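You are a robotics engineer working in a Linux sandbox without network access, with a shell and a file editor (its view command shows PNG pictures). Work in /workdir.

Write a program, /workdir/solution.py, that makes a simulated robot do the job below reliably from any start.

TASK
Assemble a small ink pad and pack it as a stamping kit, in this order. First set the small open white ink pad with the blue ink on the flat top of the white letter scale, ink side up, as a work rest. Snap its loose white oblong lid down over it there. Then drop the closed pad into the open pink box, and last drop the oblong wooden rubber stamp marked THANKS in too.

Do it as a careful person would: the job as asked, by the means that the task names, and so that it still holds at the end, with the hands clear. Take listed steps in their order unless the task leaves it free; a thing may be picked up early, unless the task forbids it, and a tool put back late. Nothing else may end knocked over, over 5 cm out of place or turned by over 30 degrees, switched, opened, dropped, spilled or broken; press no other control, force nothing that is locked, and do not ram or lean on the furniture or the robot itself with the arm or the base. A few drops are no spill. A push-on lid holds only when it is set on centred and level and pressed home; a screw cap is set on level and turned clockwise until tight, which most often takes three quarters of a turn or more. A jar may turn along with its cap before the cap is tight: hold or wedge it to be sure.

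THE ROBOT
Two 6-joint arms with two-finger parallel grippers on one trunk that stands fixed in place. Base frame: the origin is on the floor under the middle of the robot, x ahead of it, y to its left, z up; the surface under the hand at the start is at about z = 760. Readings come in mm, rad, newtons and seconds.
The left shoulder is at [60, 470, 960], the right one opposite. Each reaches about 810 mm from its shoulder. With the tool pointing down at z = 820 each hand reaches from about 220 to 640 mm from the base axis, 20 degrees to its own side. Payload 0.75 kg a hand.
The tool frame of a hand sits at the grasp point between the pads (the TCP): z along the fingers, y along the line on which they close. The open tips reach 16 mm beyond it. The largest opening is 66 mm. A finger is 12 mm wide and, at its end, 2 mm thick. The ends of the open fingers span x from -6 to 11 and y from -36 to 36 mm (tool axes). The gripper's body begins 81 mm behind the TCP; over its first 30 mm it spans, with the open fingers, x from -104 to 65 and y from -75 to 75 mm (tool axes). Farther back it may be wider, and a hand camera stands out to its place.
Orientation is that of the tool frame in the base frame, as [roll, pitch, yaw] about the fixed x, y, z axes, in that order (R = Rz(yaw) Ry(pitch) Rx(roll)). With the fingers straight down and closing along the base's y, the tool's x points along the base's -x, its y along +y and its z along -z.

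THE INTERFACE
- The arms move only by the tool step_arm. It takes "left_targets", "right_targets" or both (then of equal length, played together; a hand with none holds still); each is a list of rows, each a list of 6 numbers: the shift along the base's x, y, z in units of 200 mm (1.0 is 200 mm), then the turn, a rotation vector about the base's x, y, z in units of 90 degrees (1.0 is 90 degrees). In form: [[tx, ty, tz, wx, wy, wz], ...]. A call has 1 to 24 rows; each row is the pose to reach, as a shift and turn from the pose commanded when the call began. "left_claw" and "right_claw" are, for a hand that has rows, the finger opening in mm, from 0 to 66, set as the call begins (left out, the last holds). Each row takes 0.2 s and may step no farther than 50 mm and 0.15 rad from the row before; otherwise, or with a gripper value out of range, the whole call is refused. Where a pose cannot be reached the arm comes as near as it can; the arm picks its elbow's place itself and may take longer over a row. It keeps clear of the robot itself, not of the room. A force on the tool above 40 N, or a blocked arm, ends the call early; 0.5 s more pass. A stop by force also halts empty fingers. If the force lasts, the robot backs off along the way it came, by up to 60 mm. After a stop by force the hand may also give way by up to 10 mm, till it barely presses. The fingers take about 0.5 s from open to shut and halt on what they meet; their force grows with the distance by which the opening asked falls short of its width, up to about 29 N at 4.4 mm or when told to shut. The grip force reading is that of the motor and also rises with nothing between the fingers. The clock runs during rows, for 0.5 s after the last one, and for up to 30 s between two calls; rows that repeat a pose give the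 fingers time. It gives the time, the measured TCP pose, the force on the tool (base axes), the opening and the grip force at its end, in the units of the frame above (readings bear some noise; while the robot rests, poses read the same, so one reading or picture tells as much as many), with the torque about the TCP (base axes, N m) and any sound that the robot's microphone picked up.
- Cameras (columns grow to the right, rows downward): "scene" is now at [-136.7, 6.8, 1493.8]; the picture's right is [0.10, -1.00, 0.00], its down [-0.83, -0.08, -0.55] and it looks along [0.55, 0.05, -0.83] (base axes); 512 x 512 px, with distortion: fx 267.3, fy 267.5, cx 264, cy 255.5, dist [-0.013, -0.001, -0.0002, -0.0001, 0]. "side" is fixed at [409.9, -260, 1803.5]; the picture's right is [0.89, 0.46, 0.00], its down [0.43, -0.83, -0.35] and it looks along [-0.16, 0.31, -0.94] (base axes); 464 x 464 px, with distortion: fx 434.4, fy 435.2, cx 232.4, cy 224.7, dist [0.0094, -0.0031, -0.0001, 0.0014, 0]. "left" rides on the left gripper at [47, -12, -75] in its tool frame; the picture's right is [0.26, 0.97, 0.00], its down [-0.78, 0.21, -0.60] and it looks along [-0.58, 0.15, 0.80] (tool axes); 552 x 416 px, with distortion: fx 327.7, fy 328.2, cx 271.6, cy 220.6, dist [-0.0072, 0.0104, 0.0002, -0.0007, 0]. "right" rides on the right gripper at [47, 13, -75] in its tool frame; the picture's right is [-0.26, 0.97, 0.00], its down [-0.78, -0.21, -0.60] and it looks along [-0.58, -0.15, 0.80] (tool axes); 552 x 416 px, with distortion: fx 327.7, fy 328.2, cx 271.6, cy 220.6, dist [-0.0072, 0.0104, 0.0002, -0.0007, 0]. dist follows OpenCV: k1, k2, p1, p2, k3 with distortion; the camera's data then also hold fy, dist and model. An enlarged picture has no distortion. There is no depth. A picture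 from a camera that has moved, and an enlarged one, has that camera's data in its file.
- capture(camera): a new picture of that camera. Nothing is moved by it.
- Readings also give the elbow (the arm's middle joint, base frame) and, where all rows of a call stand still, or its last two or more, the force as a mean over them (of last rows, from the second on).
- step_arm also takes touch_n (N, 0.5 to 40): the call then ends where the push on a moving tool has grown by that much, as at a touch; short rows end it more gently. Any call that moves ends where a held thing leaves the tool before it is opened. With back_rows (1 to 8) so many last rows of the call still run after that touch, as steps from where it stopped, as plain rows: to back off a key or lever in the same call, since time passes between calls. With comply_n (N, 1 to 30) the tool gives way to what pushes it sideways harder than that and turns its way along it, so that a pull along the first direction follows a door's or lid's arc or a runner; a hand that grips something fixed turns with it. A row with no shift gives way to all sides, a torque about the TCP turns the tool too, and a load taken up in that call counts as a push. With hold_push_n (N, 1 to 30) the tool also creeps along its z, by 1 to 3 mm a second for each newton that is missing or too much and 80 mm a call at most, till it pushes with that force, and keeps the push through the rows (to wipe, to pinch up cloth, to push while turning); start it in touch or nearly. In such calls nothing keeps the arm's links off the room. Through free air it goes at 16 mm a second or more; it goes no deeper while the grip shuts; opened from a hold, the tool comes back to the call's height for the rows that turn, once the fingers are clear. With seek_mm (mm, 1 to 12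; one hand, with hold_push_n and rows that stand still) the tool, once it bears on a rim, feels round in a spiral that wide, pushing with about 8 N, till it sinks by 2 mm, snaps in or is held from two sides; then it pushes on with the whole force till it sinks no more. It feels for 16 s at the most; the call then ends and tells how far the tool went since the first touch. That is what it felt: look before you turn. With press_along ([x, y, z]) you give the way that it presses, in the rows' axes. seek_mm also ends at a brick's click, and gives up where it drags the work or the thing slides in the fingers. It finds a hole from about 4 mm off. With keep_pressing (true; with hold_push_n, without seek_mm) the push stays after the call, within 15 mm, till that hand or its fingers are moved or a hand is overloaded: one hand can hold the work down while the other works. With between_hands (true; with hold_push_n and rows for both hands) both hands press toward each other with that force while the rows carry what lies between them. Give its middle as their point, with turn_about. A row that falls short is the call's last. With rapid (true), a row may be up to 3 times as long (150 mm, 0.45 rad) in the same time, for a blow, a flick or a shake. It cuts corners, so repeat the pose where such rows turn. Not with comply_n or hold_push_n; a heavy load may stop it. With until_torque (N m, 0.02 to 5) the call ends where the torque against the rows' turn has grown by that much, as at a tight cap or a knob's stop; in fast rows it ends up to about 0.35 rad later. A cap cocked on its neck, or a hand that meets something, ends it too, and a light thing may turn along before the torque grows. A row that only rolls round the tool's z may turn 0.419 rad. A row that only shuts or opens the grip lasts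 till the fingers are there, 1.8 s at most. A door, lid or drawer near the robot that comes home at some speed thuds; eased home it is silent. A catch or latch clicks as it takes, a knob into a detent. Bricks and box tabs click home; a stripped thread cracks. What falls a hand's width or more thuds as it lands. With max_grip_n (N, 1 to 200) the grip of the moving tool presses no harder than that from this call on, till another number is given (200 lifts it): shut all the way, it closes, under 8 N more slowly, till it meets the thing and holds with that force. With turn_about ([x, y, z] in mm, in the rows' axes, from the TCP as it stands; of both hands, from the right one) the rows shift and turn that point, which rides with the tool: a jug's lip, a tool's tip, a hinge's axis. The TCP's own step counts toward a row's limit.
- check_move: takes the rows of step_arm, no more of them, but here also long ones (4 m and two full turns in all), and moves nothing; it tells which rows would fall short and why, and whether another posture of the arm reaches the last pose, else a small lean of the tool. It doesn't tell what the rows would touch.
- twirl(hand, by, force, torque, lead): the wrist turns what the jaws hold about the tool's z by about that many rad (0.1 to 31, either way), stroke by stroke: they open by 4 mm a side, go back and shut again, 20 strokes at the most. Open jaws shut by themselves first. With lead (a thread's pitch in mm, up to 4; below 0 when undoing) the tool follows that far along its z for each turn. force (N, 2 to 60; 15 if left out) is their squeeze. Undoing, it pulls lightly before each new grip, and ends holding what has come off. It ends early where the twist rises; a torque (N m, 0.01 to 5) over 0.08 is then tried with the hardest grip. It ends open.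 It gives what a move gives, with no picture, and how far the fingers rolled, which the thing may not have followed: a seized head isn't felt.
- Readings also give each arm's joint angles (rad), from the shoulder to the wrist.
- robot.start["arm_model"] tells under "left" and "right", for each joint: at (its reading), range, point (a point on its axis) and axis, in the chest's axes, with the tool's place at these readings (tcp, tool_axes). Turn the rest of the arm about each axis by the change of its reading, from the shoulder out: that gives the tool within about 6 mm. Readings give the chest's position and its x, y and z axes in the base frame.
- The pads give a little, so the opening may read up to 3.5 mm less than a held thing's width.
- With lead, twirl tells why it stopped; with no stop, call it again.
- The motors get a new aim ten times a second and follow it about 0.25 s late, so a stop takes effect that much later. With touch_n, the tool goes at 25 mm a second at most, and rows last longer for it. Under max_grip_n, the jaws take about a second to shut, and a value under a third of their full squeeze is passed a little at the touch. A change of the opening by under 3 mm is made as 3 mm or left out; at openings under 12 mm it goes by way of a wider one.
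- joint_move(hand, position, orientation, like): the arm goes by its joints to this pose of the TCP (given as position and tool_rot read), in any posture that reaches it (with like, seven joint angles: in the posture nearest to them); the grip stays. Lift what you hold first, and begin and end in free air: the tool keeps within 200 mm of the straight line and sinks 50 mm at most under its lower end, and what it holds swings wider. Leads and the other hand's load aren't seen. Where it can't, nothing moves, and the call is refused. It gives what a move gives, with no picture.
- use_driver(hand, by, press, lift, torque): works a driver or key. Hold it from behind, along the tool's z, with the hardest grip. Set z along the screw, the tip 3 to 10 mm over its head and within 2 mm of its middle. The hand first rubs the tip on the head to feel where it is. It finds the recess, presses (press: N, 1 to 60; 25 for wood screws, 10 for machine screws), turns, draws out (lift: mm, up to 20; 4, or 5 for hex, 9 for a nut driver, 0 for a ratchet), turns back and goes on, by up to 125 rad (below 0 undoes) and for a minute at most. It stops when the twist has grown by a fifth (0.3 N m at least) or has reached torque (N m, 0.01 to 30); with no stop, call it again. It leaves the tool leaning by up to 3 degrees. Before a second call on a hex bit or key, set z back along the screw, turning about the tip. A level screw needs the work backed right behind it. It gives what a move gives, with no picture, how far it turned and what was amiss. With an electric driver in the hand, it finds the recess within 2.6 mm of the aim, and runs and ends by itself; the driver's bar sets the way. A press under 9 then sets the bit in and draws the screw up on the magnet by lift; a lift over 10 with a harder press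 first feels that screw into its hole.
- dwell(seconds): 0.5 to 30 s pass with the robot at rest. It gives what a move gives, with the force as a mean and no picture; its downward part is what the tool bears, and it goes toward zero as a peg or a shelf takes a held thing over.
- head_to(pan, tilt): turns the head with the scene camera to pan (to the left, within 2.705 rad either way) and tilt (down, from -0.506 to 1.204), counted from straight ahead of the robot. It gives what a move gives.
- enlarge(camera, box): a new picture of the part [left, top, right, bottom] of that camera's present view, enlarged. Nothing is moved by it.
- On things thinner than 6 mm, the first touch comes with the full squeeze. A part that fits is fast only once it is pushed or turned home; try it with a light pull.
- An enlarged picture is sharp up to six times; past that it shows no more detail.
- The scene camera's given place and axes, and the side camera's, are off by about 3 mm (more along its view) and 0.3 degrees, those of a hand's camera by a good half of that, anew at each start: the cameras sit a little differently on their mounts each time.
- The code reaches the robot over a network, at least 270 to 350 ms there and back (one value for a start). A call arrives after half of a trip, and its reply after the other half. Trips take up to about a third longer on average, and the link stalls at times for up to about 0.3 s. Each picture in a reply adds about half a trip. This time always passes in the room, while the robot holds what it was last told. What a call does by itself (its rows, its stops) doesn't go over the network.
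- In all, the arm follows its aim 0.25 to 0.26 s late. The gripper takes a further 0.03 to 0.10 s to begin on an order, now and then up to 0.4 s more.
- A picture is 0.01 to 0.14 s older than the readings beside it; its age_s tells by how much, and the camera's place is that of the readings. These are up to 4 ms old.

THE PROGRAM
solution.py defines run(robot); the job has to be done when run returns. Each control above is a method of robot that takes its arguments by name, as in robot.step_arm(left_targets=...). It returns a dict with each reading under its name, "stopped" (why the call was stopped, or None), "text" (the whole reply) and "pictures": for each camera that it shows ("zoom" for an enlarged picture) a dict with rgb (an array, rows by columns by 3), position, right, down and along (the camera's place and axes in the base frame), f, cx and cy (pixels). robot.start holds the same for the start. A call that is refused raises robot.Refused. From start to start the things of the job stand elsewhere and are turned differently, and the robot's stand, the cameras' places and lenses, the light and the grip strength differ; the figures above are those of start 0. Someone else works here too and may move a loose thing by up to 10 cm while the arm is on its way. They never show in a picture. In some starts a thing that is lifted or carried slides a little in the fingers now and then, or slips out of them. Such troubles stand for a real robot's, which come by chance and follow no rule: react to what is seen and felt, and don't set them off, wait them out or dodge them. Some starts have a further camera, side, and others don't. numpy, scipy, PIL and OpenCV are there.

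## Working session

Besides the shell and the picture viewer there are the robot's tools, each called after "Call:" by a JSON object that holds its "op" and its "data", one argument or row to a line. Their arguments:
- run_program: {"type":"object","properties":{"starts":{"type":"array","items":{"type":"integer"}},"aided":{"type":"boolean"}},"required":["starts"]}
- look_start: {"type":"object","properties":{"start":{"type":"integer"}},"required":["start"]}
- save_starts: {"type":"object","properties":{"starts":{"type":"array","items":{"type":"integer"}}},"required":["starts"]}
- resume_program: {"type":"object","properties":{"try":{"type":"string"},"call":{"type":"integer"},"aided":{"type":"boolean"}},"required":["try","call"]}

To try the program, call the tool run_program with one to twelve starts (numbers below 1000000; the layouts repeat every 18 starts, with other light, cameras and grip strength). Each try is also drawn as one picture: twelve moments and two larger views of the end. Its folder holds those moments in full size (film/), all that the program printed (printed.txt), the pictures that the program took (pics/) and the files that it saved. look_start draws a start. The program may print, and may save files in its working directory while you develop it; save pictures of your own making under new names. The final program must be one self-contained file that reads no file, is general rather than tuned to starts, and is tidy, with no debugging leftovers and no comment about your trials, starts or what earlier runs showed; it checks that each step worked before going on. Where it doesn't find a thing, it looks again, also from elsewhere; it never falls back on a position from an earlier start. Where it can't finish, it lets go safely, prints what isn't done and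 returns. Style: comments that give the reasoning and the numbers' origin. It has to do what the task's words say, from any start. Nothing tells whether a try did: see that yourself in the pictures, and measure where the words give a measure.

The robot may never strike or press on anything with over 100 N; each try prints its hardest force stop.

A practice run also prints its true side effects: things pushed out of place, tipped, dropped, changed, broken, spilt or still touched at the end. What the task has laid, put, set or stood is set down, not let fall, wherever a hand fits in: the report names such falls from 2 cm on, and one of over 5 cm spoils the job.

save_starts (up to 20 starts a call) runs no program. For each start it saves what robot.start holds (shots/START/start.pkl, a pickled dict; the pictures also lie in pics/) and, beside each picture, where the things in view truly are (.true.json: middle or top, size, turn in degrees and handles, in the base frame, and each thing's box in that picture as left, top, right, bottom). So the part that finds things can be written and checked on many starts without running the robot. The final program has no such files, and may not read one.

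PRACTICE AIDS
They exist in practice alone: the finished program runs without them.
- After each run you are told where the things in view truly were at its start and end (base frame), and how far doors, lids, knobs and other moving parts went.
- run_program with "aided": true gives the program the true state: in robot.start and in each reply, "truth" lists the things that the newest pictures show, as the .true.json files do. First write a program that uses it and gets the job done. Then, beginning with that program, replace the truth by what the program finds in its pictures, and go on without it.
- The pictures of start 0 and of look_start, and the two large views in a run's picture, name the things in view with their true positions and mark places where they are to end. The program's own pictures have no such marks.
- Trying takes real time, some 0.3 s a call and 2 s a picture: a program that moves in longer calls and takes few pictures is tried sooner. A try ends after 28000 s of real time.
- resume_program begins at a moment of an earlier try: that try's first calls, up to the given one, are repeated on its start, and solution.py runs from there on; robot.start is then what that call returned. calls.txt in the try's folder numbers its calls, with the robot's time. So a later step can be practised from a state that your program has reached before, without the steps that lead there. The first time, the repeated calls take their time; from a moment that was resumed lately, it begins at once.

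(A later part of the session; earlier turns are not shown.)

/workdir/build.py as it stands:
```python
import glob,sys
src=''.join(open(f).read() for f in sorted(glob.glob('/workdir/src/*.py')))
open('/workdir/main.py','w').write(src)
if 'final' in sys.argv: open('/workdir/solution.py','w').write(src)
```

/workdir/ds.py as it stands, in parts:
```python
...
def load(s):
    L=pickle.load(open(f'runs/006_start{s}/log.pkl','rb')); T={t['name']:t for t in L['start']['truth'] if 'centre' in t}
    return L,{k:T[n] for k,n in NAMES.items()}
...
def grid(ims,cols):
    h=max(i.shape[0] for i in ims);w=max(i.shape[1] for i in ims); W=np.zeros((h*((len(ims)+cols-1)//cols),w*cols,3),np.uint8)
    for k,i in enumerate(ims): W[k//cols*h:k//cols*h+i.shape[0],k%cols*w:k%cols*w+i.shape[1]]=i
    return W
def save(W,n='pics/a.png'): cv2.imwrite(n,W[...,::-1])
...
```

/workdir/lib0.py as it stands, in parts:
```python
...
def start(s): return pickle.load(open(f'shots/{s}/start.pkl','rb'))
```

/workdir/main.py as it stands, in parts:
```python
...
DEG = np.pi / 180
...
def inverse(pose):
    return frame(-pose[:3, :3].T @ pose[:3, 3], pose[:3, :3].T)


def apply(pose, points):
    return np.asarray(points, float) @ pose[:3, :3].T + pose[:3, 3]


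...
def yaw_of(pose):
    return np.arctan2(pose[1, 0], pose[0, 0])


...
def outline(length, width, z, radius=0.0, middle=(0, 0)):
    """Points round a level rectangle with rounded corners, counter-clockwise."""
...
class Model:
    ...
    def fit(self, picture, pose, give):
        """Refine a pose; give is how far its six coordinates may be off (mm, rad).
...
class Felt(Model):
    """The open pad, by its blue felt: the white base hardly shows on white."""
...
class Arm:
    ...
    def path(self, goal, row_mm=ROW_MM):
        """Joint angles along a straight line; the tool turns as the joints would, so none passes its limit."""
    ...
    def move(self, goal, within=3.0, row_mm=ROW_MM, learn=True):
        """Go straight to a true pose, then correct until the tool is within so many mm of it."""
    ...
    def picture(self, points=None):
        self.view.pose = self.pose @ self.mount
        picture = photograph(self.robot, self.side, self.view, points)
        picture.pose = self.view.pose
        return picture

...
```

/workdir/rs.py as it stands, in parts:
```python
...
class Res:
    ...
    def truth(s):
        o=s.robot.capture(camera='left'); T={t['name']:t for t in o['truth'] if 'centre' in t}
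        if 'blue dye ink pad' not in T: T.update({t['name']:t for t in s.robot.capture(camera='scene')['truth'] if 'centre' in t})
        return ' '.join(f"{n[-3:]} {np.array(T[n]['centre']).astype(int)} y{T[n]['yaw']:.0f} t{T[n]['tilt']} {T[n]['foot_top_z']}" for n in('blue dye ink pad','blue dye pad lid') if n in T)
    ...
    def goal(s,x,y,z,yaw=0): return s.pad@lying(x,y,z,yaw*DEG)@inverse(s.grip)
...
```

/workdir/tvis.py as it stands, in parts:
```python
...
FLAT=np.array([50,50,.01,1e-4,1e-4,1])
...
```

```bash
cd /workdir && cat src/b_vision.py
```

```text
# ---------------------------------------------------------------------------
# Seeing: a patch of colour suggests where a thing is, then the edges of its
# model are fitted to the picture. The share of edges found tells it from
# look-alikes.
# ---------------------------------------------------------------------------

class Picture:
    """A picture without distortion or colour cast, and its camera's pose."""

    def __init__(self, data):
        self.focal = np.array([data["f"], data.get("fy", data["f"])])
        self.centre = np.array([data["cx"], data["cy"]])
        axes = np.column_stack([data["right"], data["down"], data["along"]])
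        self.pose = frame(data["position"], Rotation.from_matrix(axes).as_matrix())
        rgb = np.asarray(data["rgb"], np.float32)
        if "dist" in data:
            lens = np.array([[self.focal[0], 0, self.centre[0]], [0, self.focal[1], self.centre[1]], [0, 0, 1]])
            rgb = cv2.undistort(rgb, lens, np.asarray(data["dist"], float))
        rgb = cv2.GaussianBlur(rgb, (0, 0), 0.7)
        # Table and scale are white and make up most of what is bright in every view.
        least = rgb.min(axis=2)
        white = np.median(rgb[least >= 0.75 * np.percentile(least, 90)], axis=0)
        red, green, blue = np.moveaxis(rgb / np.maximum(white, 1), 2, 0)
        # Ratios do not depend on shade, so they pick out patches; differences
        # blur evenly to both sides, so they place edges.
        self.maps = {
            "blue": (blue - red) / (blue + red + 0.15),
            "ink": 1 - red,
            "tan": (red - blue) / (red + blue + 0.15),
            "wood": red - blue,
            "rose": (red - green) / (red + green + 0.15),
            "pink": red - green,
            "green": (green - np.maximum(red, blue)) / (green + 0.1),
            "dark": 1 - (red + green + blue) / 3,
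        }
        self.size = np.array(least.shape[::-1])

    def project(self, points):
        seen = apply(inverse(self.pose), points)
        return self.centre + self.focal * seen[..., :2] / np.maximum(seen[..., 2:], 1)

    def on_level(self, pixels, z):
        """Where the rays of these pixels meet the level z."""
        slopes = (np.asarray(pixels, float) - self.centre) / self.focal
        rays = np.c_[slopes, np.ones(len(slopes))] @ self.pose[:3, :3].T
        return self.pose[:3, 3] + rays * (z - self.pose[2, 3]) / np.minimum(rays[:, 2:], -0.05)

    def pixels_per_mm(self, point):
        return self.focal[0] / max(apply(inverse(self.pose), point)[2], 20)

    def shows(self, pixels, margin=2):
        return np.all((pixels > margin) & (pixels < self.size - 1 - margin), axis=-1)

    def sample(self, name, pixels):
        return map_coordinates(self.maps[name], [pixels[..., 1], pixels[..., 0]], order=1, mode="nearest")

    def patches(self, mask, z, least_area, most_area):
        """The patches of a mask as polygons on the level z, if their hull's area (mm2) fits."""
        mask = cv2.morphologyEx(mask.astype(np.uint8), cv2.MORPH_OPEN, np.ones((3, 3), np.uint8))
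        for contour in cv2.findContours(mask, cv2.RETR_EXTERNAL, cv2.CHAIN_APPROX_NONE)[0]:
            polygon = self.on_level(contour[:, 0], z)[:, :2].astype(np.float32)
            if least_area < cv2.contourArea(cv2.convexHull(polygon)) < most_area:
                yield polygon

    def edge_offsets(self, name, pixels, normals, reach):
        """How far along each normal the map falls most steeply (pixels), and by how much."""
        steps = np.arange(-np.ceil(reach) - 3, np.ceil(reach) + 3.1, 0.5)
        lines = pixels[:, None] + steps[:, None] * normals[:, None]
        across = normals[:, None, ::-1] * (1, -1)
        profile = sum(self.sample(name, lines + side * across) for side in (-1.5, 0, 1.5)) / 3
        fall = -gaussian_filter1d(profile, 1.5, axis=1, order=1, mode="nearest")
        best = np.argmax(fall * np.exp(-(steps / (2 * reach)) ** 2) * (np.abs(steps) <= reach), axis=1)
        best = np.clip(best, 6, len(steps) - 7)
        rows = np.arange(len(best))
        before, peak, after = (fall[rows, best + k] for k in (-1, 0, 1))
        fine = np.clip(0.5 * (after - before) / np.maximum(2 * peak - before - after, 1e-6), -1, 1)
        return steps[best] + 0.5 * fine, profile[rows, best - 4] - profile[rows, best + 4]


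def ring(points):
    """The sides of a polygon as pairs of points."""
    return np.stack([points, np.roll(points, -1, axis=0)], axis=1)


def silhouette(points, picture, pose):
    """The sides of a convex body's outline, counter-clockwise as the camera sees them."""
    pixels = picture.project(apply(pose, points)).astype(np.float32)
    return ring(points[cv2.convexHull(pixels, clockwise=True, returnPoints=False)[:, 0]])


def long_axis(polygon):
    """Middle and direction of the rectangle that encloses a polygon."""
    corners = cv2.boxPoints(cv2.minAreaRect(polygon))
    side = max(corners[1] - corners[0], corners[2] - corners[1], key=np.linalg.norm)
    return corners.mean(axis=0), np.arctan2(side[1], side[0])


class Model:
    """What a thing looks like. Its edges run with the colour on their left."""

    colour = "ink"                   # the map whose edges are fitted
    rough = None                     # another map for the first, wide steps
    contrast = 0.1                   # the least fall of that map at an edge
    spacing = 1.5                    # mm between the points tried along an edge
    slack = 0.6                      # mm by which the thing may differ from its model
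    reach = 6.0                      # mm by which a first guess may be off
    enough = 0.7                     # share of the edge points that must be found

    def edges(self, picture, pose):
        raise NotImplementedError

    def guesses(self, picture, z):
        """Rough poses of the thing, if it rests on the level z."""
        raise NotImplementedError

    def plausible(self, picture, pose):
        return True

    def fit(self, picture, pose, give):
        """Refine a pose; give is how far its six coordinates may be off (mm, rad).

        Returns the pose and the share of the edge points that bear it out.
        """
        guess, share = pose, 0.0
        for part in (1, 1, 0.6, 0.4, 0.25, 0.2, 0.15, 0.1, 0.1):
            scale = picture.pixels_per_mm(pose[:3, 3])
            points, ways = [], []
            for start, end in self.edges(picture, pose):
                count = int(np.linalg.norm(end - start) / self.spacing)
                points += [start + (end - start) * (k + 1) / (count + 1) for k in range(count)]
                ways += [(end - start) / np.linalg.norm(end - start)] * count
            if len(points) < 12:
                return pose, 0.0
            points, ways = np.array(points), np.array(ways)
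            pixels = picture.project(apply(pose, points))
            along = picture.project(apply(pose, points + ways)) - pixels
            normals = along[:, ::-1] * (-1, 1) / np.maximum(np.linalg.norm(along, axis=1), 1e-6)[:, None]
            reach = max(part * self.reach * scale, 2.0)
            colour = self.rough if self.rough and part > 0.3 else self.colour
            offsets, falls = picture.edge_offsets(colour, pixels, normals, reach)
            found = picture.shows(pixels) & (falls > self.contrast)
            if found.sum() < 12:
                return pose, 0.0
            steps = np.diag([0.1] * 3 + [0.001] * 3)
            slopes = np.array([((picture.project(apply(nudged(pose, step), points)) - pixels) * normals).sum(axis=1)
                               / step.sum() for step in steps]).T
            step, prior = np.zeros(6), np.diag(1 / np.square(give))
            for spread in np.array([1, 0.5, 0.3]) * reach:
                weights = found / (1 + ((offsets - slopes @ step) / spread) ** 2) ** 2
                step = np.linalg.solve((slopes.T * weights) @ slopes + prior,
                                       (slopes.T * weights) @ offsets + prior @ difference(guess, pose))
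            pose = nudged(pose, step)
            share = np.mean(found & (np.abs(offsets - slopes @ step) < max(1.0, self.slack * scale)))
        return pose, share

    def find(self, picture, z, give, guesses=None):
        """All poses at which the picture shows the thing, the best first."""
        fits = [self.fit(picture, guess, give)
                for guess in (self.guesses(picture, z) if guesses is None else guesses)]
        fits.sort(key=lambda fit: -fit[1])
        return [pose for pose, share in fits if share >= self.enough and self.plausible(picture, pose)]


class Felt(Model):
    """The open pad, by its blue felt: the white base hardly shows on white."""

    body = np.vstack([outline(54.8, 27.9, z, radius=3) for z in (6.9, 13.0)])
    rough = "blue"                   # colour is blurred, but tells the felt from the base in shadow

    def edges(self, picture, pose):
        return silhouette(self.body, picture, pose)

    def guesses(self, picture, z):
        for patch in picture.patches(picture.maps["blue"] > 0.16, z + 10, 800, 3400):
            (x, y), yaw = long_axis(patch)
            yield lying(x, y, z, yaw)

    def plausible(self, picture, pose):
        return np.median(picture.sample("blue", picture.project(apply(pose, outline(40, 16, 13, 6))))) > 0.14


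class Label(Model):
    """The lid, by the three by three blue squares printed on it."""

    height = 12.0
    middle = 4.0                     # the squares lie this far toward the words DYE INK
    pitch, square = 8.45, 7.05
    spacing, slack, reach, contrast = 1.7, 0.35, 1.5, 0.04

    def __init__(self):
        places = [(self.middle + i * self.pitch, j * self.pitch) for i in (-1, 0, 1) for j in (-1, 0, 1)]
        self.sides = np.vstack([ring(outline(self.square, self.square, self.height, middle=p)) for p in places])
        # The whole label's darkness at two pixels a mm, words as bars, tells its two ends apart.
        x, y = np.meshgrid(np.arange(-30, 30.1, 0.5), np.arange(-15, 15.1, 0.5))
        marks = [(px, py, self.square, self.square, 0.47 - 0.0125 * (px - self.middle - py)) for px, py in places]
        marks += [(self.middle + px, 0, *rest) for px, *rest in
                  [(14.8, 1, 24, 0.4), (19.1, 5.7, 19, 0.35), (-17.7, 3.5, 19, 0.22), (-26.1, 2.7, 17, 0.25)]]
        ink = sum(dark * (np.abs(x - px) < long / 2) * (np.abs(y - py) < wide / 2) for px, py, long, wide, dark in marks)
        self.print = self.unshaded(cv2.GaussianBlur(ink, (0, 0), 1.2))

    @staticmethod
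    def unshaded(ink):
        return (ink - cv2.GaussianBlur(ink, (0, 0), 10)).astype(np.float32)

    def edges(self, picture, pose):
        return self.sides

    def match(self, picture, pose, margin):
        """Slide the label by up to margin mm in its own plane: best correlation and pose."""
        x, y = np.meshgrid(np.arange(-30 - margin, 30.1 + margin, 0.5), np.arange(-15 - margin, 15.1 + margin, 0.5))
        seen = picture.sample("ink", picture.project(apply(pose, np.stack([x, y, 0 * x + self.height], axis=-1))))
        scores = cv2.matchTemplate(self.unshaded(np.minimum(seen, 0.8)), self.print, cv2.TM_CCOEFF_NORMED)
        _, score, _, (column, row) = cv2.minMaxLoc(scores)
        return score, pose @ frame((column / 2 - margin, row / 2 - margin, 0))

    def guesses(self, picture, z):
        mask = cv2.morphologyEx((picture.maps["blue"] > 0.1).astype(np.uint8), cv2.MORPH_CLOSE, np.ones((9, 9), np.uint8))
        for patch in picture.patches(mask, z + self.height, 100, 1100):
            (x, y), _ = long_axis(patch)
            score, pose = max((self.match(picture, lying(x, y, z, yaw) @ frame((-self.middle, 0, 0)), 7)
                               for yaw in np.arange(0, 360, 7.5) * DEG), key=lambda match: match[0])
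            if score > 0.4:
                yield pose

    def plausible(self, picture, pose):
        squares = picture.project(apply(pose, self.sides.reshape(9, 8, 3).mean(axis=1)))
        return np.mean(picture.sample("blue", squares)) > 0.06 and self.match(picture, pose, 1)[0] > 0.55


class Block(Model):
    """The stamp, by the outline of its wood, which has eased edges."""

    body = np.vstack([outline(61.2 - inset, 33.5 - inset, z, radius=2)
                      for z, inset in ((4.2, 3), (5.7, 0), (23.5, 0), (25, 3))])
    colour, contrast, slack = "wood", 0.04, 1.0

    def edges(self, picture, pose):
        return silhouette(self.body, picture, pose)

    def guesses(self, picture, z):
        for patch in picture.patches(picture.maps["wood"] > 0.08, z + 14, 1300, 6000):
            (x, y), yaw = long_axis(patch)
            for turn in (0, -25 * DEG, 25 * DEG, 90 * DEG):      # its sides widen the patch
                yield lying(x, y, z, yaw + turn)

    def plausible(self, picture, pose):
        pixels = picture.project(apply(pose, outline(52, 24, 25, 4)))
        tan, rose = (np.median(picture.sample(name, pixels)) for name in ("tan", "rose"))
        return tan > 0.03 and rose < 0.6 * tan


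class Carton(Model):
    """The box, by the pink outer walls that face the camera."""

    top, foot = outline(131, 131, 97), outline(131, 131, 0)
    colour, contrast, spacing, slack, reach, enough = "pink", 0.04, 4.0, 1.5, 25.0, 0.5

    def edges(self, picture, pose):
        eye = inverse(pose)[:3] @ picture.pose[:, 3]
        facing = [eye[:2] @ (a + b)[:2] / 131 > 131 for a, b in ring(self.foot)]
        sides = []
        for k in np.nonzero(facing)[0]:
            n = (k + 1) % 4
            sides += [(self.foot[k], self.foot[n]), (self.top[n], self.top[k])]
            sides += [(self.top[k], self.foot[k])] * (not facing[k - 1])
            sides += [(self.foot[n], self.top[n])] * (not facing[n])
        return sides

    def guesses(self, picture, z):
        # A gold ribbon parts the wall into two patches; closing joins them.
        mask = cv2.morphologyEx((picture.maps["rose"] > 0.1).astype(np.uint8), cv2.MORPH_OPEN, np.ones((3, 3), np.uint8))
        gap = int(25 * picture.pixels_per_mm((400, 0, z))) | 1
        mask = cv2.morphologyEx(mask, cv2.MORPH_CLOSE, np.ones((1, gap), np.uint8))
        for patch in picture.patches(mask, z, 3000, 90000):
            # The walls' feet are the patch's near side; pink cards may join it behind.
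            rays = patch - picture.pose[:2, 3]
            distance = np.linalg.norm(rays, axis=1)
            near = np.c_[patch, np.full(len(patch), z)][distance < distance.min() + 110]
            for yaw in np.arange(0, 90, 15) * DEG:
                pose = lying(*picture.pose[:2, 3], z, yaw)
                low, high = (extreme(apply(inverse(pose), near), axis=0)[:2] for extreme in (np.min, np.max))
                yield pose @ frame((*np.where(low > 0, low + 65, np.where(high < 0, high - 65, (low + high) / 2)), 0))

    def plausible(self, picture, pose):
        """Unlike a pink card, it is not pink in the middle."""
        return np.median(picture.sample("rose", picture.project(apply(pose, outline(70, 70, 97, 20))))) < 0.1


class Panel(Model):
    """The scale, by its green display and the round black button beside it."""

    display = outline(24, 60, 18, middle=(-86, 0))
    button = np.vstack([outline(17.5, 17.5, z, 8.7, middle=(-86, -55)) for z in (18, 20)])
    colour, contrast, slack = "dark", 0.06, 1.0

    def edges(self, picture, pose):
        return np.vstack([ring(self.display), silhouette(self.button, picture, pose)])

    def guesses(self, picture, z):
        for patch in picture.patches(picture.maps["green"] > 0.02, z + 18, 800, 2200):
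            (x, y), yaw = long_axis(patch)
            for turn in (-90 * DEG, 90 * DEG):
                yield lying(x, y, z, yaw + turn) @ frame((86, 0, 0))

    def plausible(self, picture, pose):
        return np.median(picture.sample("dark", picture.project(apply(pose, outline(13, 13, 20, 6, (-86, -55)))))) > 0.4


class Fingers(Model):
    """The fingertips in the tool's frame, as a hand camera sees them against the table."""

    # The outer edge, the tip and the far inner edge; y counts from the gripping face.
    rim = np.array([(11.8, 8.9, -1.0), (8.5, 0.4, 16.4), (-1.6, 0.2, 15.8), (-10.9, 2.6, -11.0)])
    colour, contrast, spacing, slack, reach, enough = "dark", 0.25, 1.0, 0.3, 8.0, 0.8

    def __init__(self, opening):
        one = self.rim + (0, opening / 2, 0)
        self.sides = np.vstack([ring(one)[:3], ring(one[::-1] * (1, -1, 1))[:3]])

    def edges(self, picture, pose):
        return self.sides
```

```bash
cd /workdir && cat exp1.py && cat ds.py && cat tvis.py
```

```text
import sys; sys.path.insert(0,'/workdir')
from main import *
import pickle
np.set_printoptions(linewidth=200,suppress=True,precision=2)
DOWN=frame(turn=(0,np.pi,0))
FREE=np.array([50,50,50,.1,.1,1])
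def tool(p,yaw,pitch=0): return lying(*p,yaw)@frame(turn=(0,-pitch,0))@DOWN@frame((-3.5,0,-16))
def run(robot):
    T={t['name']:t for t in robot.start['truth'] if 'centre' in t}
    a=Arm(robot,'left'); b=Arm(robot,'right'); LOG=[]
    send=a.send
    def logged(orders,**k):
        send(orders,**k); LOG.append((a.order,a.joints,a.reply['left_wrist_force'],a.reply['left_wrist_torque'],a.reply.get('left_mean force'),a.way.copy()))
    a.send=logged
    def truth(n):
        o=robot.capture(camera='left'); t=[t for t in o['truth'] if t['name']==n and 'centre' in t]
        return t[0] if t else None
    def look(m,pose,z):
        P=a.picture(apply(pose,outline(110,70,8))); f=m.find(P,z,FREE,[pose]) or m.find(P,z,FREE); p=f[0]
        known=lying(*p[:2,3],z,yaw_of(p)); a.error=difference(known@inverse(p)@a.pose,a.read)
        print('look',known[:3,3],round(yaw_of(known)/DEG,2),'err',a.error[:3],a.error[3:]/DEG); return known
    def mv(g,**k):
        n=len(LOG); a.move(g,**k); d=difference(a.pose,g); print('  move',len(LOG)-n,d[:3],d[3:]/DEG,a.reply['left_wrist_force'])
    b.jump(tool((280,-420,1030),0)); a.jump(tool((280,420,1030),0))
    print(list(robot.capture(camera='left').keys()))
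    t=T['blue dye ink pad']; yaw=((t['yaw']+90+90)%180-90)*DEG; pad=lying(*t['centre'][:2],760,yaw)
    mv(tool(apply(pad,(-15,0,70)),yaw)); a.check_mount(); print(a.mount_checked)
    pad=look(Felt(),pad,760); yaw=yaw_of(pad); yaw=(yaw+np.pi/2)%np.pi-np.pi/2
    mv(tool(apply(pad,(0,0,20)),yaw),within=1.5); pad=look(Felt(),pad,760); yaw=(yaw_of(pad)+np.pi/2)%np.pi-np.pi/2
    for z in (8,4,2,0,-2,-4): mv(tool(apply(pad,(0,0,z)),yaw),within=9,learn=z>3)
    mv(tool(apply(pad,(0,0,1)),yaw),learn=False)
    a.fingers(0); print('grip',a.opening,a.reply['left_finger_force'])
    mv(shifted(a.pose,(0,0,45)))
    P=a.picture(apply(a.pose,outline(100,70,6))); held=Felt().find(P,0,FREE,[shifted(pad,(0,0,45))])[0]; grip=inverse(a.pose)@held; print(grip,truth('blue dye ink pad'))
    s=T['letter scale']['centre']; spot=lying(s[0]+18,s[1],778,-42*DEG)
    if np.cos(yaw_of(held)-yaw)<0: grip=grip@frame(turn=(0,0,np.pi))
    mv(shifted(spot,(0,0,25))@inverse(grip))
    def inhand(m,g):
        f=m.find(a.picture(apply(a.pose,outline(100,70,6))),0,FREE,[a.pose@g])[0]; g2=inverse(a.pose)@f; d=difference(g2,g); print('INHAND',d[:3],d[3:]/DEG); return g2
    grip=inhand(Felt(),grip); print(truth('blue dye ink pad'))
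    for z in (8,4,2,0,-2): mv(shifted(spot,(0,0,z))@inverse(grip),within=9,learn=z>3)
    inhand(Felt(),grip); print(truth('blue dye ink pad'))
    a.fingers(60); mv(shifted(a.pose,(0,0,25))); pad=look(Felt(),spot,778); print(truth('blue dye ink pad'))
    # repeatability: come back to the same pose from different sides
    home=tool(apply(pad,(0,0,20)),-42*DEG)
    for off,turn in(((50,-80,40),.7),):
        mv(shifted(home,off)@frame(turn=(0,0,turn)),within=9); mv(home,within=1)
        p=Felt().find(a.picture(apply(pad,outline(110,70,8))),0,FREE,[pad])[0]; d=difference(p,pad); print('REP',d[:3],d[3:]/DEG)
    mv(shifted(home,(0,0,40)))
    t=T['blue dye pad lid']; lid=lying(*t['centre'][:2],760,0); e0=a.error.copy()
    mv(tool(apply(lid,(-15,0,70)),0,12*DEG)); lid=look(Label(),lid,760); yaw=(yaw_of(lid)+np.pi/2)%np.pi-np.pi/2
    mv(tool(apply(lid,(0,0,20)),yaw,12*DEG),within=1.5); lid=look(Label(),lid,760); yaw=(yaw_of(lid)+np.pi/2)%np.pi-np.pi/2
    for z in (8,4): mv(tool(apply(lid,(0,0,z)),yaw,12*DEG),within=9)
    a.fingers(0); print('grip',a.opening,a.reply['left_finger_force'])
    mv(shifted(a.pose,(0,0,55)))
    held=Label().find(a.picture(apply(a.pose,outline(100,70,6))),0,FREE,[shifted(lid,(0,0,55))])[0]; grip=inverse(a.pose)@held; print(grip,truth('blue dye pad lid'))
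    if np.cos(yaw_of(held)-yaw)<0: grip=grip@frame(turn=(0,0,np.pi))
    a.error=e0
    mv(shifted(pad,(0,0,35))@inverse(grip))
    grip=inhand(Label(),grip)
    mv(shifted(pad,(0,0,18))@inverse(grip),within=1); print(truth('blue dye pad lid'))
    pickle.dump(dict(LOG=LOG,order=a.order,error=a.error,trail=a.trail,way=a.way,grip=grip,pad=pad,mount=a.mount,start=robot.start),open('state.pkl','wb'))
import pickle,numpy as np,cv2
from ba import camR,project
STARTS=[18,19,20,21,22,27,30,31,32]
NAMES={'pad':'blue dye ink pad','lid':'blue dye pad lid','stamp':'wooden stamp','box':'gift box','scale':'letter scale'}
def load(s):
    L=pickle.load(open(f'runs/006_start{s}/log.pkl','rb')); T={t['name']:t for t in L['start']['truth'] if 'centre' in t}
    return L,{k:T[n] for k,n in NAMES.items()}
def pics(L,tag): return [e['pic'] for e in L['log'] if e['tag']==tag]
def grid(ims,cols):
    h=max(i.shape[0] for i in ims);w=max(i.shape[1] for i in ims); W=np.zeros((h*((len(ims)+cols-1)//cols),w*cols,3),np.uint8)
    for k,i in enumerate(ims): W[k//cols*h:k//cols*h+i.shape[0],k%cols*w:k%cols*w+i.shape[1]]=i
    return W
def save(W,n='pics/a.png'): cv2.imwrite(n,W[...,::-1])
def rect(p,c,yaw,z,hx,hy,s):
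    "top view, object's x to the right, y up"
    X,Y=np.meshgrid(np.arange(-hx*s,hx*s)/s,-np.arange(-hy*s,hy*s)/s); a=np.radians(yaw)
    G=np.stack([c[0]+X*np.cos(a)-Y*np.sin(a),c[1]+X*np.sin(a)+Y*np.cos(a),X*0+z],-1)
    uv=project(p,camR(p),p['position'],G).astype(np.float32)
    return cv2.remap(p['rgb'],uv[...,0],uv[...,1],cv2.INTER_CUBIC)
def runpic(f):
    import json
    d=json.load(open(f[:-4]+'.json')); d=d.get('camera',d) if isinstance(d.get('camera'),dict) else d
    d['rgb']=cv2.imread(f)[...,::-1].copy(); return d
from ds import *
from main import *
import time
np.set_printoptions(linewidth=200,suppress=True,precision=1)
M=dict(pad=Felt(),lid=Label(),stamp=Block(),box=Carton(),scale=Panel())
FLAT=np.array([50,50,.01,1e-4,1e-4,1])
def tp(k,t): return lying(*t['centre'][:2],760,(t['yaw']+(0 if k=='stamp' else 90))*DEG)
def draw(p,P,m,pose,im=None):
    im=p['rgb'].copy() if im is None else im
    for a,b in m.edges(P,pose):
        u=P.project(apply(pose,[a,b]))*16; cv2.line(im,tuple(u[0].astype(int)),tuple(u[1].astype(int)),(255,0,0),1,cv2.LINE_AA,4)
    return im
if __name__=='__main__':
  ims=[]
  for s in STARTS:
    L,T=load(s); out=[]
    for k,m in M.items():
        p=pics(L,k)[0]; P=Picture(p); t0=time.time()
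        f=sorted([m.fit(P,g,FLAT) for g in m.guesses(P,760)],key=lambda a:-a[1])
        if not f: out.append(k+' none'); continue
        d=difference(f[0][0],tp(k,T[k])); per={'box':90,'lid':360,'scale':360}.get(k,180)
        out.append(f"{k} {d[0]:5.1f} {d[1]:5.1f} {((yaw_of(f[0][0])-yaw_of(tp(k,T[k])))/DEG+per/2)%per-per/2:5.1f} {f[0][1]:.2f} {int(m.plausible(P,f[0][0]))} {time.time()-t0:.1f}s")
        if s in(21,) and k!='pad': ims.append(draw(p,P,m,f[0][0]))
    print(s,' | '.join(out))
  save(grid(ims,2))
```

```bash
cd /workdir && cat t2.py t3.py t4.py rs.py solution.py && cat lib0.py && ls runs && python3 -c "
import pickle,numpy as np
s=pickle.load(open('shots/0/start.pkl','rb'))
print(s.keys()); print(s['arm_model']['left']); print(s['pictures']['left'].keys())"
```

```text
from tvis import *
for s in STARTS:
    L,T=load(s); out=[]; Ps=[Picture(p) for p in pics(L,'tile')]
    for k,m in M.items():
        t0=time.time(); f=[]
        for P in Ps:
            for g in m.guesses(P,760):
                p,sh=m.fit(P,g,FLAT); f.append((p,sh,m.plausible(P,p)))
        good=[x[1] for x in f if x[2] and apart(x[0],tp(k,T[k]))<15]; bad=[(round(x[1],2),x[0][:2,3].round()) for x in f if x[2] and apart(x[0],tp(k,T[k]))>=15 and x[1]>.45]
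        out.append(f"{k} {max(good+[0]):.2f} {len(f)} {time.time()-t0:.1f}s {sorted(bad,key=lambda b:-b[0])[:1] or ''}")
    print(s,' | '.join(out))
from tvis import *
def toolpose(st,h): return frame(st[h+'_position'],Rotation.from_euler('xyz',st[h+'_tool_rot']).as_matrix())
def mount(L,h): return inverse(toolpose(L['start'],h))@Picture(L['start']['pictures'][h]).pose
FREE=np.array([50,50,50,.1,.1,1])
for s in STARTS:
    L,T=load(s); out=[]
    for k,h,tag,ft in(('pad','left','zpad','hpad'),('lid','left','zlid','hpad'),('stamp','right','zstamp','hstamp')):
        e=[e for e in L['log'] if e['tag']==ft][-1]; P=Picture(e['pic']); m0=mount(L,h); P.pose=m0
        f,fs=Fingers(e['state'][h][h+'_gripper_width']).fit(P,np.eye(4),np.array([5,5,5,.003,.003,.003])); m1=inverse(f)@m0
        e=[e for e in L['log'] if e['tag']==tag][-1]; P=Picture(e['pic']); read=P.pose@inverse(m0); P.pose=read@m1; m=M[k]
        p,sh=sorted([m.fit(P,g,FREE) for g in m.guesses(P,760)],key=lambda a:-a[1])[0]
        t=tp(k,T[k]); 
        if np.cos(yaw_of(t)-yaw_of(p))<0: t=t@frame(turn=(0,0,np.pi))
        d=difference(t@inverse(p)@read,read)
        out.append(f"{k} f{fs:.2f} {sh:.2f} {d[:3]} {d[3:]/DEG}")
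    print(s,' | '.join(out))
from tvis import *
m=M['lid']
for s in STARTS:
    L,T=load(s); out=[]
    for tag in('tile','lid','hlid','zlid','box2'):
      for p in pics(L,tag):
        P=Picture(p)
        for g in m.guesses(P,760):
            f,sh=m.fit(P,g,FLAT if tag[0] not in 'hz' else np.array([50,50,50,.1,.1,1]))
            sq=np.mean(P.sample("blue",P.project(apply(f,m.sides.reshape(9,8,3).mean(axis=1)))))
            if sh>.5: out.append(f"{tag}{'' if apart(f,tp('lid',T['lid']))<15 else '!!'} {sh:.2f} {m.match(P,f,1)[0]:.2f}/{m.match(P,f@frame((8,0,0),(0,0,np.pi)),1)[0]:.2f} b{sq:.2f} {yaw_of(f)/DEG:.0f}")
    print(s,' | '.join(out))
from main import *
import pickle
np.set_printoptions(linewidth=200,suppress=True,precision=1)
FREE=np.array([50,50,50,.1,.1,1])
class Res:
    def __init__(s,robot,f='/workdir/runs/011_start18/state.pkl'):
        S=pickle.load(open(f,'rb'))
        class R: start=S['start']
        a=Arm(R,'left'); a.robot=robot; s.robot=robot
        for k in('order','error','way','mount'): setattr(a,k,S[k])
        a.note(robot.dwell(seconds=.5)); s.a=a; s.grip=S['grip']; s.pad=S['pad']; s.out=open('log.txt','w')
    def p(s,*x): print(*x,file=s.out,flush=True)
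    def truth(s):
        o=s.robot.capture(camera='left'); T={t['name']:t for t in o['truth'] if 'centre' in t}
        if 'blue dye ink pad' not in T: T.update({t['name']:t for t in s.robot.capture(camera='scene')['truth'] if 'centre' in t})
        return ' '.join(f"{n[-3:]} {np.array(T[n]['centre']).astype(int)} y{T[n]['yaw']:.0f} t{T[n]['tilt']} {T[n]['foot_top_z']}" for n in('blue dye ink pad','blue dye pad lid') if n in T)
    def rel(s):
        r=inverse(s.pad)@s.a.pose@s.grip; return np.r_[r[:3,3],Rotation.from_matrix(r[:3,:3]).as_rotvec()/DEG]
    def goal(s,x,y,z,yaw=0): return s.pad@lying(x,y,z,yaw*DEG)@inverse(s.grip)
    def snd(s):
        return [l for l in s.a.reply['text'].split('\n') if 'sound' in l.lower() or 'click' in l.lower()]
    def inhand(s):
        f=Label().find(s.a.picture(apply(s.a.pose,outline(100,70,6))),0,FREE,[s.a.pose@s.grip])
        if not f: return None
        g=inverse(s.a.pose)@f[0]; d=difference(g,s.grip); s.grip=g; return np.r_[d[:3],d[3:]/DEG]
import sys; sys.path.insert(0,'/workdir')
from rs import *
def run(robot):
    r=Res(robot); a=r.a; K=np.array([43,265,227,10,37,10.4]); keys=set(a.reply)
    def extra(): return [l for l in a.reply['text'].split('\n') if not l.startswith(('left','right','time','chest','head'))],set(a.reply)-keys
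    def padtrue():
        T={t['name']:t for t in robot.capture(camera='left')['truth'] if 'centre' in t}
        return inverse(lying(0,0,0,-40*DEG))[:2,:2]@(np.array(T['blue dye pad lid']['centre'])-T['blue dye ink pad']['centre'])[:2]
    for ox,oy,yaw in ((2.5,2.5,0),(0,0,6),(0,2.5,0),(-3,0,0),(0,0,4),(0,1.5,0),(0,0,0)):
        a.move(r.goal(-.6,-2.7,18),within=1); d=padtrue(); c=r.rel()[:2]-d; x,y=c+(ox,oy)
        a.move(r.goal(x,y,16,yaw),within=.8)
        for z in (13,10,7,5):
            a.move(r.goal(x,y,z,yaw),learn=False)
            if r.rel()[2]-z>3: break
        r.p('OFFSET',ox,oy,yaw,r.rel()-np.r_[c,0,0,0,0],padtrue(),r.truth())
        if r.rel()[2]>9: a.move(shifted(a.pose,(0,0,8)),learn=False); continue
        o=a.order; p,J=a.forward(a.joints); tau=J[:3].T@[0,0,-1e-3]
        for f in (8,16,22):
            a.send([o+tau*f/K]*3); r.p('  F',f,r.rel()-np.r_[c,0,0,0,0],a.reply['left_mean force'],extra()[0])
        r.p('  ',padtrue(),r.truth(),r.inhand())
        a.send([o]*3); a.move(shifted(a.pose,(0,0,16)),learn=False); t=r.truth(); r.p('  up',t)
        if '[778.0' not in t.split('lid')[0]: break
import json,glob,pickle,numpy as np
def truth(s):
    T={}
    for f in sorted(glob.glob(f'shots/{s}/pics/*.true.json')):
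        for t in json.load(open(f))['things']:
            k=t['name']+('/top' if 'top' in t else '')
            T.setdefault(k,dict(t,cams=[]))['cams'].append(f.split('_')[-1].split('.')[0])
    return T
def start(s): return pickle.load(open(f'shots/{s}/start.pkl','rb'))
002_start0
003_start0
004_start0
005_start0
005_start1
005_start2
006_start18
006_start19
006_start20
006_start21
006_start22
006_start27
006_start30
006_start31
006_start32
007_start0
008_start18
009_start18
010_start18
011_start18
012_start18
013_start18
014_start18
015_start18
dict_keys(['stopped', 'text', 'time', 'left_position', 'left_tool_rot', 'left_wrist_force', 'left_wrist_torque', 'left_gripper_width', 'left_finger_force', 'left_joint angles', 'left_elbow', 'right_position', 'right_tool_rot', 'right_wrist_force', 'right_wrist_torque', 'right_gripper_width', 'right_finger_force', 'right_joint angles', 'right_elbow', 'chest position', 'chest axes', 'head pan, tilt', 'pictures', 'arm_model'])
{'at': [0.86411, 0.06842, 0.0, 1.26135, 0.00227, 1.82282, 0.86219], 'range': [[-3.05433, 3.05433], [-1.81514, 1.22173], [0.0, 0.0], [0.03491, 3.10669], [-3.05433, 3.05433], [-1.8326, 2.19911], [-3.05433, 3.05433]], 'point': [[60.0, 470.0, -48.1], [60.0, 470.0, 0.0], [60.0, 470.0, 0.0], [111.9, 409.2, 295.2], [238.0, 261.5, 343.0], [301.0, 187.7, 366.9], [300.1, 188.4, 262.1]], 'axis': [[0.0, 0.0, -1.0], [0.7606, 0.6493, 0.0], [0.0, 0.0, 0.0], [0.7606, 0.6493, 0.0], [-0.6305, 0.7386, -0.2388], [0.7609, 0.6488, -0.0022], [0.0087, -0.0068, 0.9999]], 'slides': [False, False, False, False, False, False, False], 'tcp': [299.4, 189.0, 167.2], 'tool_axes': [[-1.0, 0.0017, 0.0079], [0.0017, 1.0, 0.0068], [-0.0079, 0.0068, -0.9999]]}
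dict_keys(['position', 'right', 'down', 'along', 'f', 'cx', 'cy', 'fy', 'dist', 'model', 'age_s', 'rgb'])
```

View /workdir/start0/pics/000_scene.png

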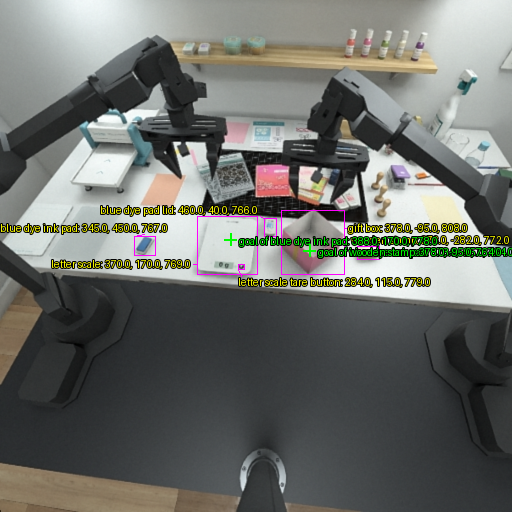

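```bash
cd /workdir && export OMP_NUM_THREADS=1 && python3 -c "
from tvis import *
ims=[]
for s in (18,19,21,27):
    L,T=load(s)
    e=[e for e in L['log'] if e['tag']=='hbox']
    print(s,len(e),[np.round(x['pic']['position']) for x in e],T['box']['centre'])
    ims.append(e[-1]['pic']['rgb'])
save(grid(ims,2))
"
```

```text
18 1 [array([ 310.,  -86., 1019.])] [378.0, -95.0, 808.0]
19 1 [array([ 354., -120., 1017.])] [420.0, -128.0, 808.0]
21 1 [array([ 376., -112., 1015.])] [446.0, -120.0, 808.0]
27 1 [array([ 267.,  -66., 1020.])] [336.0, -76.0, 808.0]
```

View /workdir/pics/a.png

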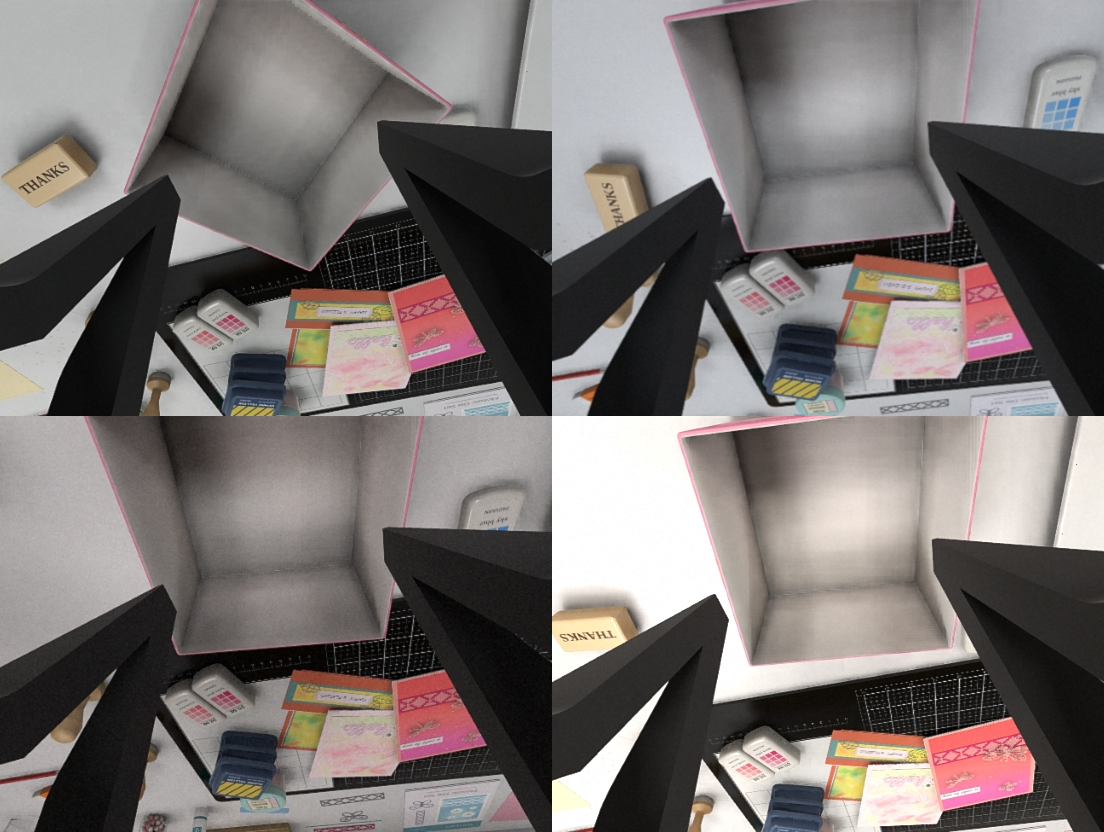

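```bash
cd /workdir && cat > solution.py <<'EOF'
import sys; sys.path.insert(0,'/workdir')
from rs import *
def run(robot):
    r=Res(robot); a=r.a; out=[]
    for x,y,z in ((20,55,45),(20,-55,45),(25,60,60),(25,-60,60),(15,50,30),(15,-50,30),(-80,0,45),(30,70,45),(30,-70,45)):
        a.move(r.goal(x,y,z),within=2)
        P=a.picture(); Z=a.picture(apply(r.pad,outline(90,60,8)))
        out.append(dict(off=(x,y,z),P=P,Z=Z,pose=a.pose,read=a.read,joints=a.joints))
    pickle.dump(dict(out=out,pad=r.pad,grip=r.grip,error=a.error,truth=r.truth()),open('side.pkl','wb'))
    print(r.truth(),r.pad)
EOF
python3 build.py
```

```text
(no output)
```

Call:
{"op": "resume_program", "data": {
  "try": "011_start18",
  "call": 62,
  "aided": true
}}

```text
start 18: the program ran to its end; ended at 135 s after 30 calls; force stops 0; side effects: dye blue/cap is still touched; picture: runs/016_start18/film.png
truly, at the start (base frame, mm): blue dye ink pad middle [345.0, 450.0, 767.0], turned -101.0 degrees; letter scale pan top [388.0, 170.0, 778.0], turned -90.0 degrees; gift box top [378.0, -95.0, 764.0], turned -136.0 degrees; wooden stamp middle [376.0, -282.0, 772.0], turned 102.0 degrees; gift box middle [378.0, -95.0, 808.0], turned -136.0 degrees; letter scale middle [370.0, 170.0, 769.0], turned -90.0 degrees; letter scale tare button middle [284.0, 115.0, 779.0], slid to -0.0 (shut 0.0, open 2.0); blue dye pad lid middle [460.0, 40.0, 766.0], turned -90.0 degrees; leaf folder flap middle [657.0, 239.0, 769.0], turned to -0.0 degrees (shut 0.0, open 178.0); pink dye pad lid middle [589.0, -207.0, 778.0], turned -66.0 degrees; leaf embossing folder middle [657.0, 239.0, 767.0], turned -59.0 degrees; pink dye ink pad middle [589.0, -207.0, 773.0], turned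 -66.0 degrees; orange card flap middle [635.0, -75.0, 768.0], turned to -0.0 degrees (shut 0.0, open 178.0)
truly, at the end (base frame, mm): blue dye ink pad middle [390.0, 165.0, 785.0], turned -130.0 degrees; letter scale pan top [388.0, 170.0, 778.0], turned -90.0 degrees; gift box top [378.0, -95.0, 764.0], turned -136.0 degrees; wooden stamp middle [376.0, -282.0, 772.0], turned 102.0 degrees; blue dye pad lid middle [367.0, 93.0, 818.0], turned -130.0 degrees; letter scale middle [370.0, 170.0, 769.0], turned -90.0 degrees; letter scale tare button middle [284.0, 115.0, 779.0], slid to -0.0 (shut 0.0, open 2.0); gift box middle [378.0, -95.0, 808.0], turned -136.0 degrees; orange card flap middle [635.0, -75.0, 768.0], turned to -0.0 degrees (shut 0.0, open 178.0); leaf folder flap middle [657.0, 239.0, 769.0], turned to -0.0 degrees (shut 0.0, open 178.0); dragonfly greeting card front middle [696.0, 49.0, 771.0], turned to -0.0 degrees (shut 0.0, open 178.0); dragonfly greeting card middle [696.0, 49.0, 769.0], turned -85.0 degrees; flower folder flap middle [689.0, 204.0, 774.0], turned to -0.0 degrees (shut 0.0, open 178.0); flower embossing folder middle [689.0, 204.0, 772.0], turned -68.0 degrees; glass craft mat middle [695.0, -3.0, 763.0], turned -90.0 degrees; orange greeting card middle [677.0, -88.0, 767.0], turned -111.0 degrees
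truly, parts that move: letter scale tare button slides from 0 (shut) to 2 (open) mm: -0 at the start, -0 to -0 on the way, -0 at the end; leaf folder flap turns from 0 (shut) to 178 (open) degrees: -0 at the start, -0 to -0 on the way, -0 at the end; orange card flap turns from 0 (shut) to 178 (open) degrees: -0 at the start, -0 to -0 on the way, -0 at the end; flower folder flap turns from 0 (shut) to 178 (open) degrees: -0 at the start, -0 to -0 on the way, -0 at the end; dragonfly greeting card front turns from 0 (shut) to 178 (open) degrees: -0 at the start, -0 to -0 on the way, -0 at the end; peach card blank front turns from 0 (shut) to 178 (open) degrees: 2.4 at the start, 2.4 to 2.4 on the way, 2.4 at the end
pad [390 165 785] y-130 t0 [778.0, 791.0] lid [367  93 818] y-130 t5 [809.0, 827.0] [[  0.7   0.7   0.  390.7]
 [ -0.7   0.7   0.  169.1]
 [  0.    0.    1.  778. ]
 [  0.    0.    0.    1. ]]
```

```bash
cd /workdir && export OMP_NUM_THREADS=1 && cat > t5.py <<'EOF'
from tvis import *
import glob
S=pickle.load(open('runs/016_start18/side.pkl','rb')); FREE=np.array([50,50,50,.1,.1,1])
fs=sorted(glob.glob('runs/016_start18/pics/*left.png')); print(len(fs),yaw_of(S['pad'])/DEG,S['error'][:3],S['error'][3:]/DEG)
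ims=[]
for o,f in zip(S['out'],fs[-10:-1] if len(fs)>9 else fs):
    m=Felt(); res=[]
    for g in(FREE,np.array([50,50,50,.003,.003,1]),FLAT):
        p,sh=m.fit(o['Z'],S['pad'],g); d=inverse(S['pad'])@p
        res.append(f"{d[:3,3]} {Rotation.from_matrix(d[:3,:3]).as_rotvec()/DEG} {sh:.2f}")
    print(o['off'],' | '.join(res))
    ims.append(cv2.resize(cv2.imread(f)[...,::-1],None,fx=.7,fy=.7))
save(grid(ims,3))
EOF
python3 t5.py
```

```text
12 -41.796371143911365 [-0.7  3.4 -0.2] [-2.7  0.3  0. ]
(20, 55, 45) [-1.8 -1.4 -0.4] [-0.4 -0.  -0.2] 0.37 | [-1.8 -1.4 -0.4] [-0.  -0.  -0.1] 0.37 | [-2.1 -1.2 -0. ] [-0.   0.  -0.2] 0.37
(20, -55, 45) [ 2.6 -0.5 -0.1] [ 0.1 -0.6  0. ] 1.00 | [ 2.5 -0.6  0.1] [-0.  -0.1  0.3] 1.00 | [ 2.5 -0.6  0. ] [-0.  -0.   0.4] 1.00
(25, 60, 60) [-1.8 -0.9 -1. ] [-0.3 -0.4 -0.2] 0.30 | [-1.9 -0.9 -0.8] [-0. -0. -0.] 0.30 | [-2.3 -0.6 -0. ] [ 0.  0. -0.] 0.30
(25, -60, 60) [ 3.2 -0.1 -0.1] [ 0.2 -0.8  0.1] 0.84 | [ 3.2 -0.2  0. ] [ 0.  -0.   0.5] 0.84 | [ 3.2 -0.1  0. ] [ 0.  -0.   0.6] 0.84
(15, 50, 30) [-1.7 -1.   2.4] [-4.9  8.8 -4.4] 0.54 | [-1.3 -1.7 -0.2] [-0.  -0.  -0.3] 0.46 | [-1.4 -1.6 -0. ] [-0.  -0.  -0.4] 0.46
(15, -50, 30) [ 2.2 -1.4 -0.1] [-0.1 -0.6  0. ] 0.82 | [ 2.1 -1.3 -0.2] [ 0.  -0.1  0.3] 0.82 | [ 2.1 -1.4 -0. ] [-0.  -0.   0.4] 0.82
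(-80, 0, 45) [-1.5 -4.5 -0.5] [-1.4 -8.9 -1.5] 0.62 | [ 0.3 -4.5  0.8] [-0.   0.  -0.5] 0.61 | [ 1.5 -4.5  0. ] [ 0.  -0.  -0.3] 0.62
(30, 70, 45) [-2.5 -0.9 -0.6] [0.  0.2 0.1] 0.25 | [-2.5 -0.9 -0.7] [-0.   0.   0.1] 0.25 | [-2.8 -0.6 -0. ] [0.  0.  0.1] 0.25
(30, -70, 45) [ 3.  -0.9  0.3] [-0.5 -1.5 -0.3] 0.70 | [ 3.2 -0.5 -0. ] [ 0.  -0.   0.6] 0.71 | [ 3.2 -0.5 -0. ] [ 0.  -0.   0.6] 0.71
```

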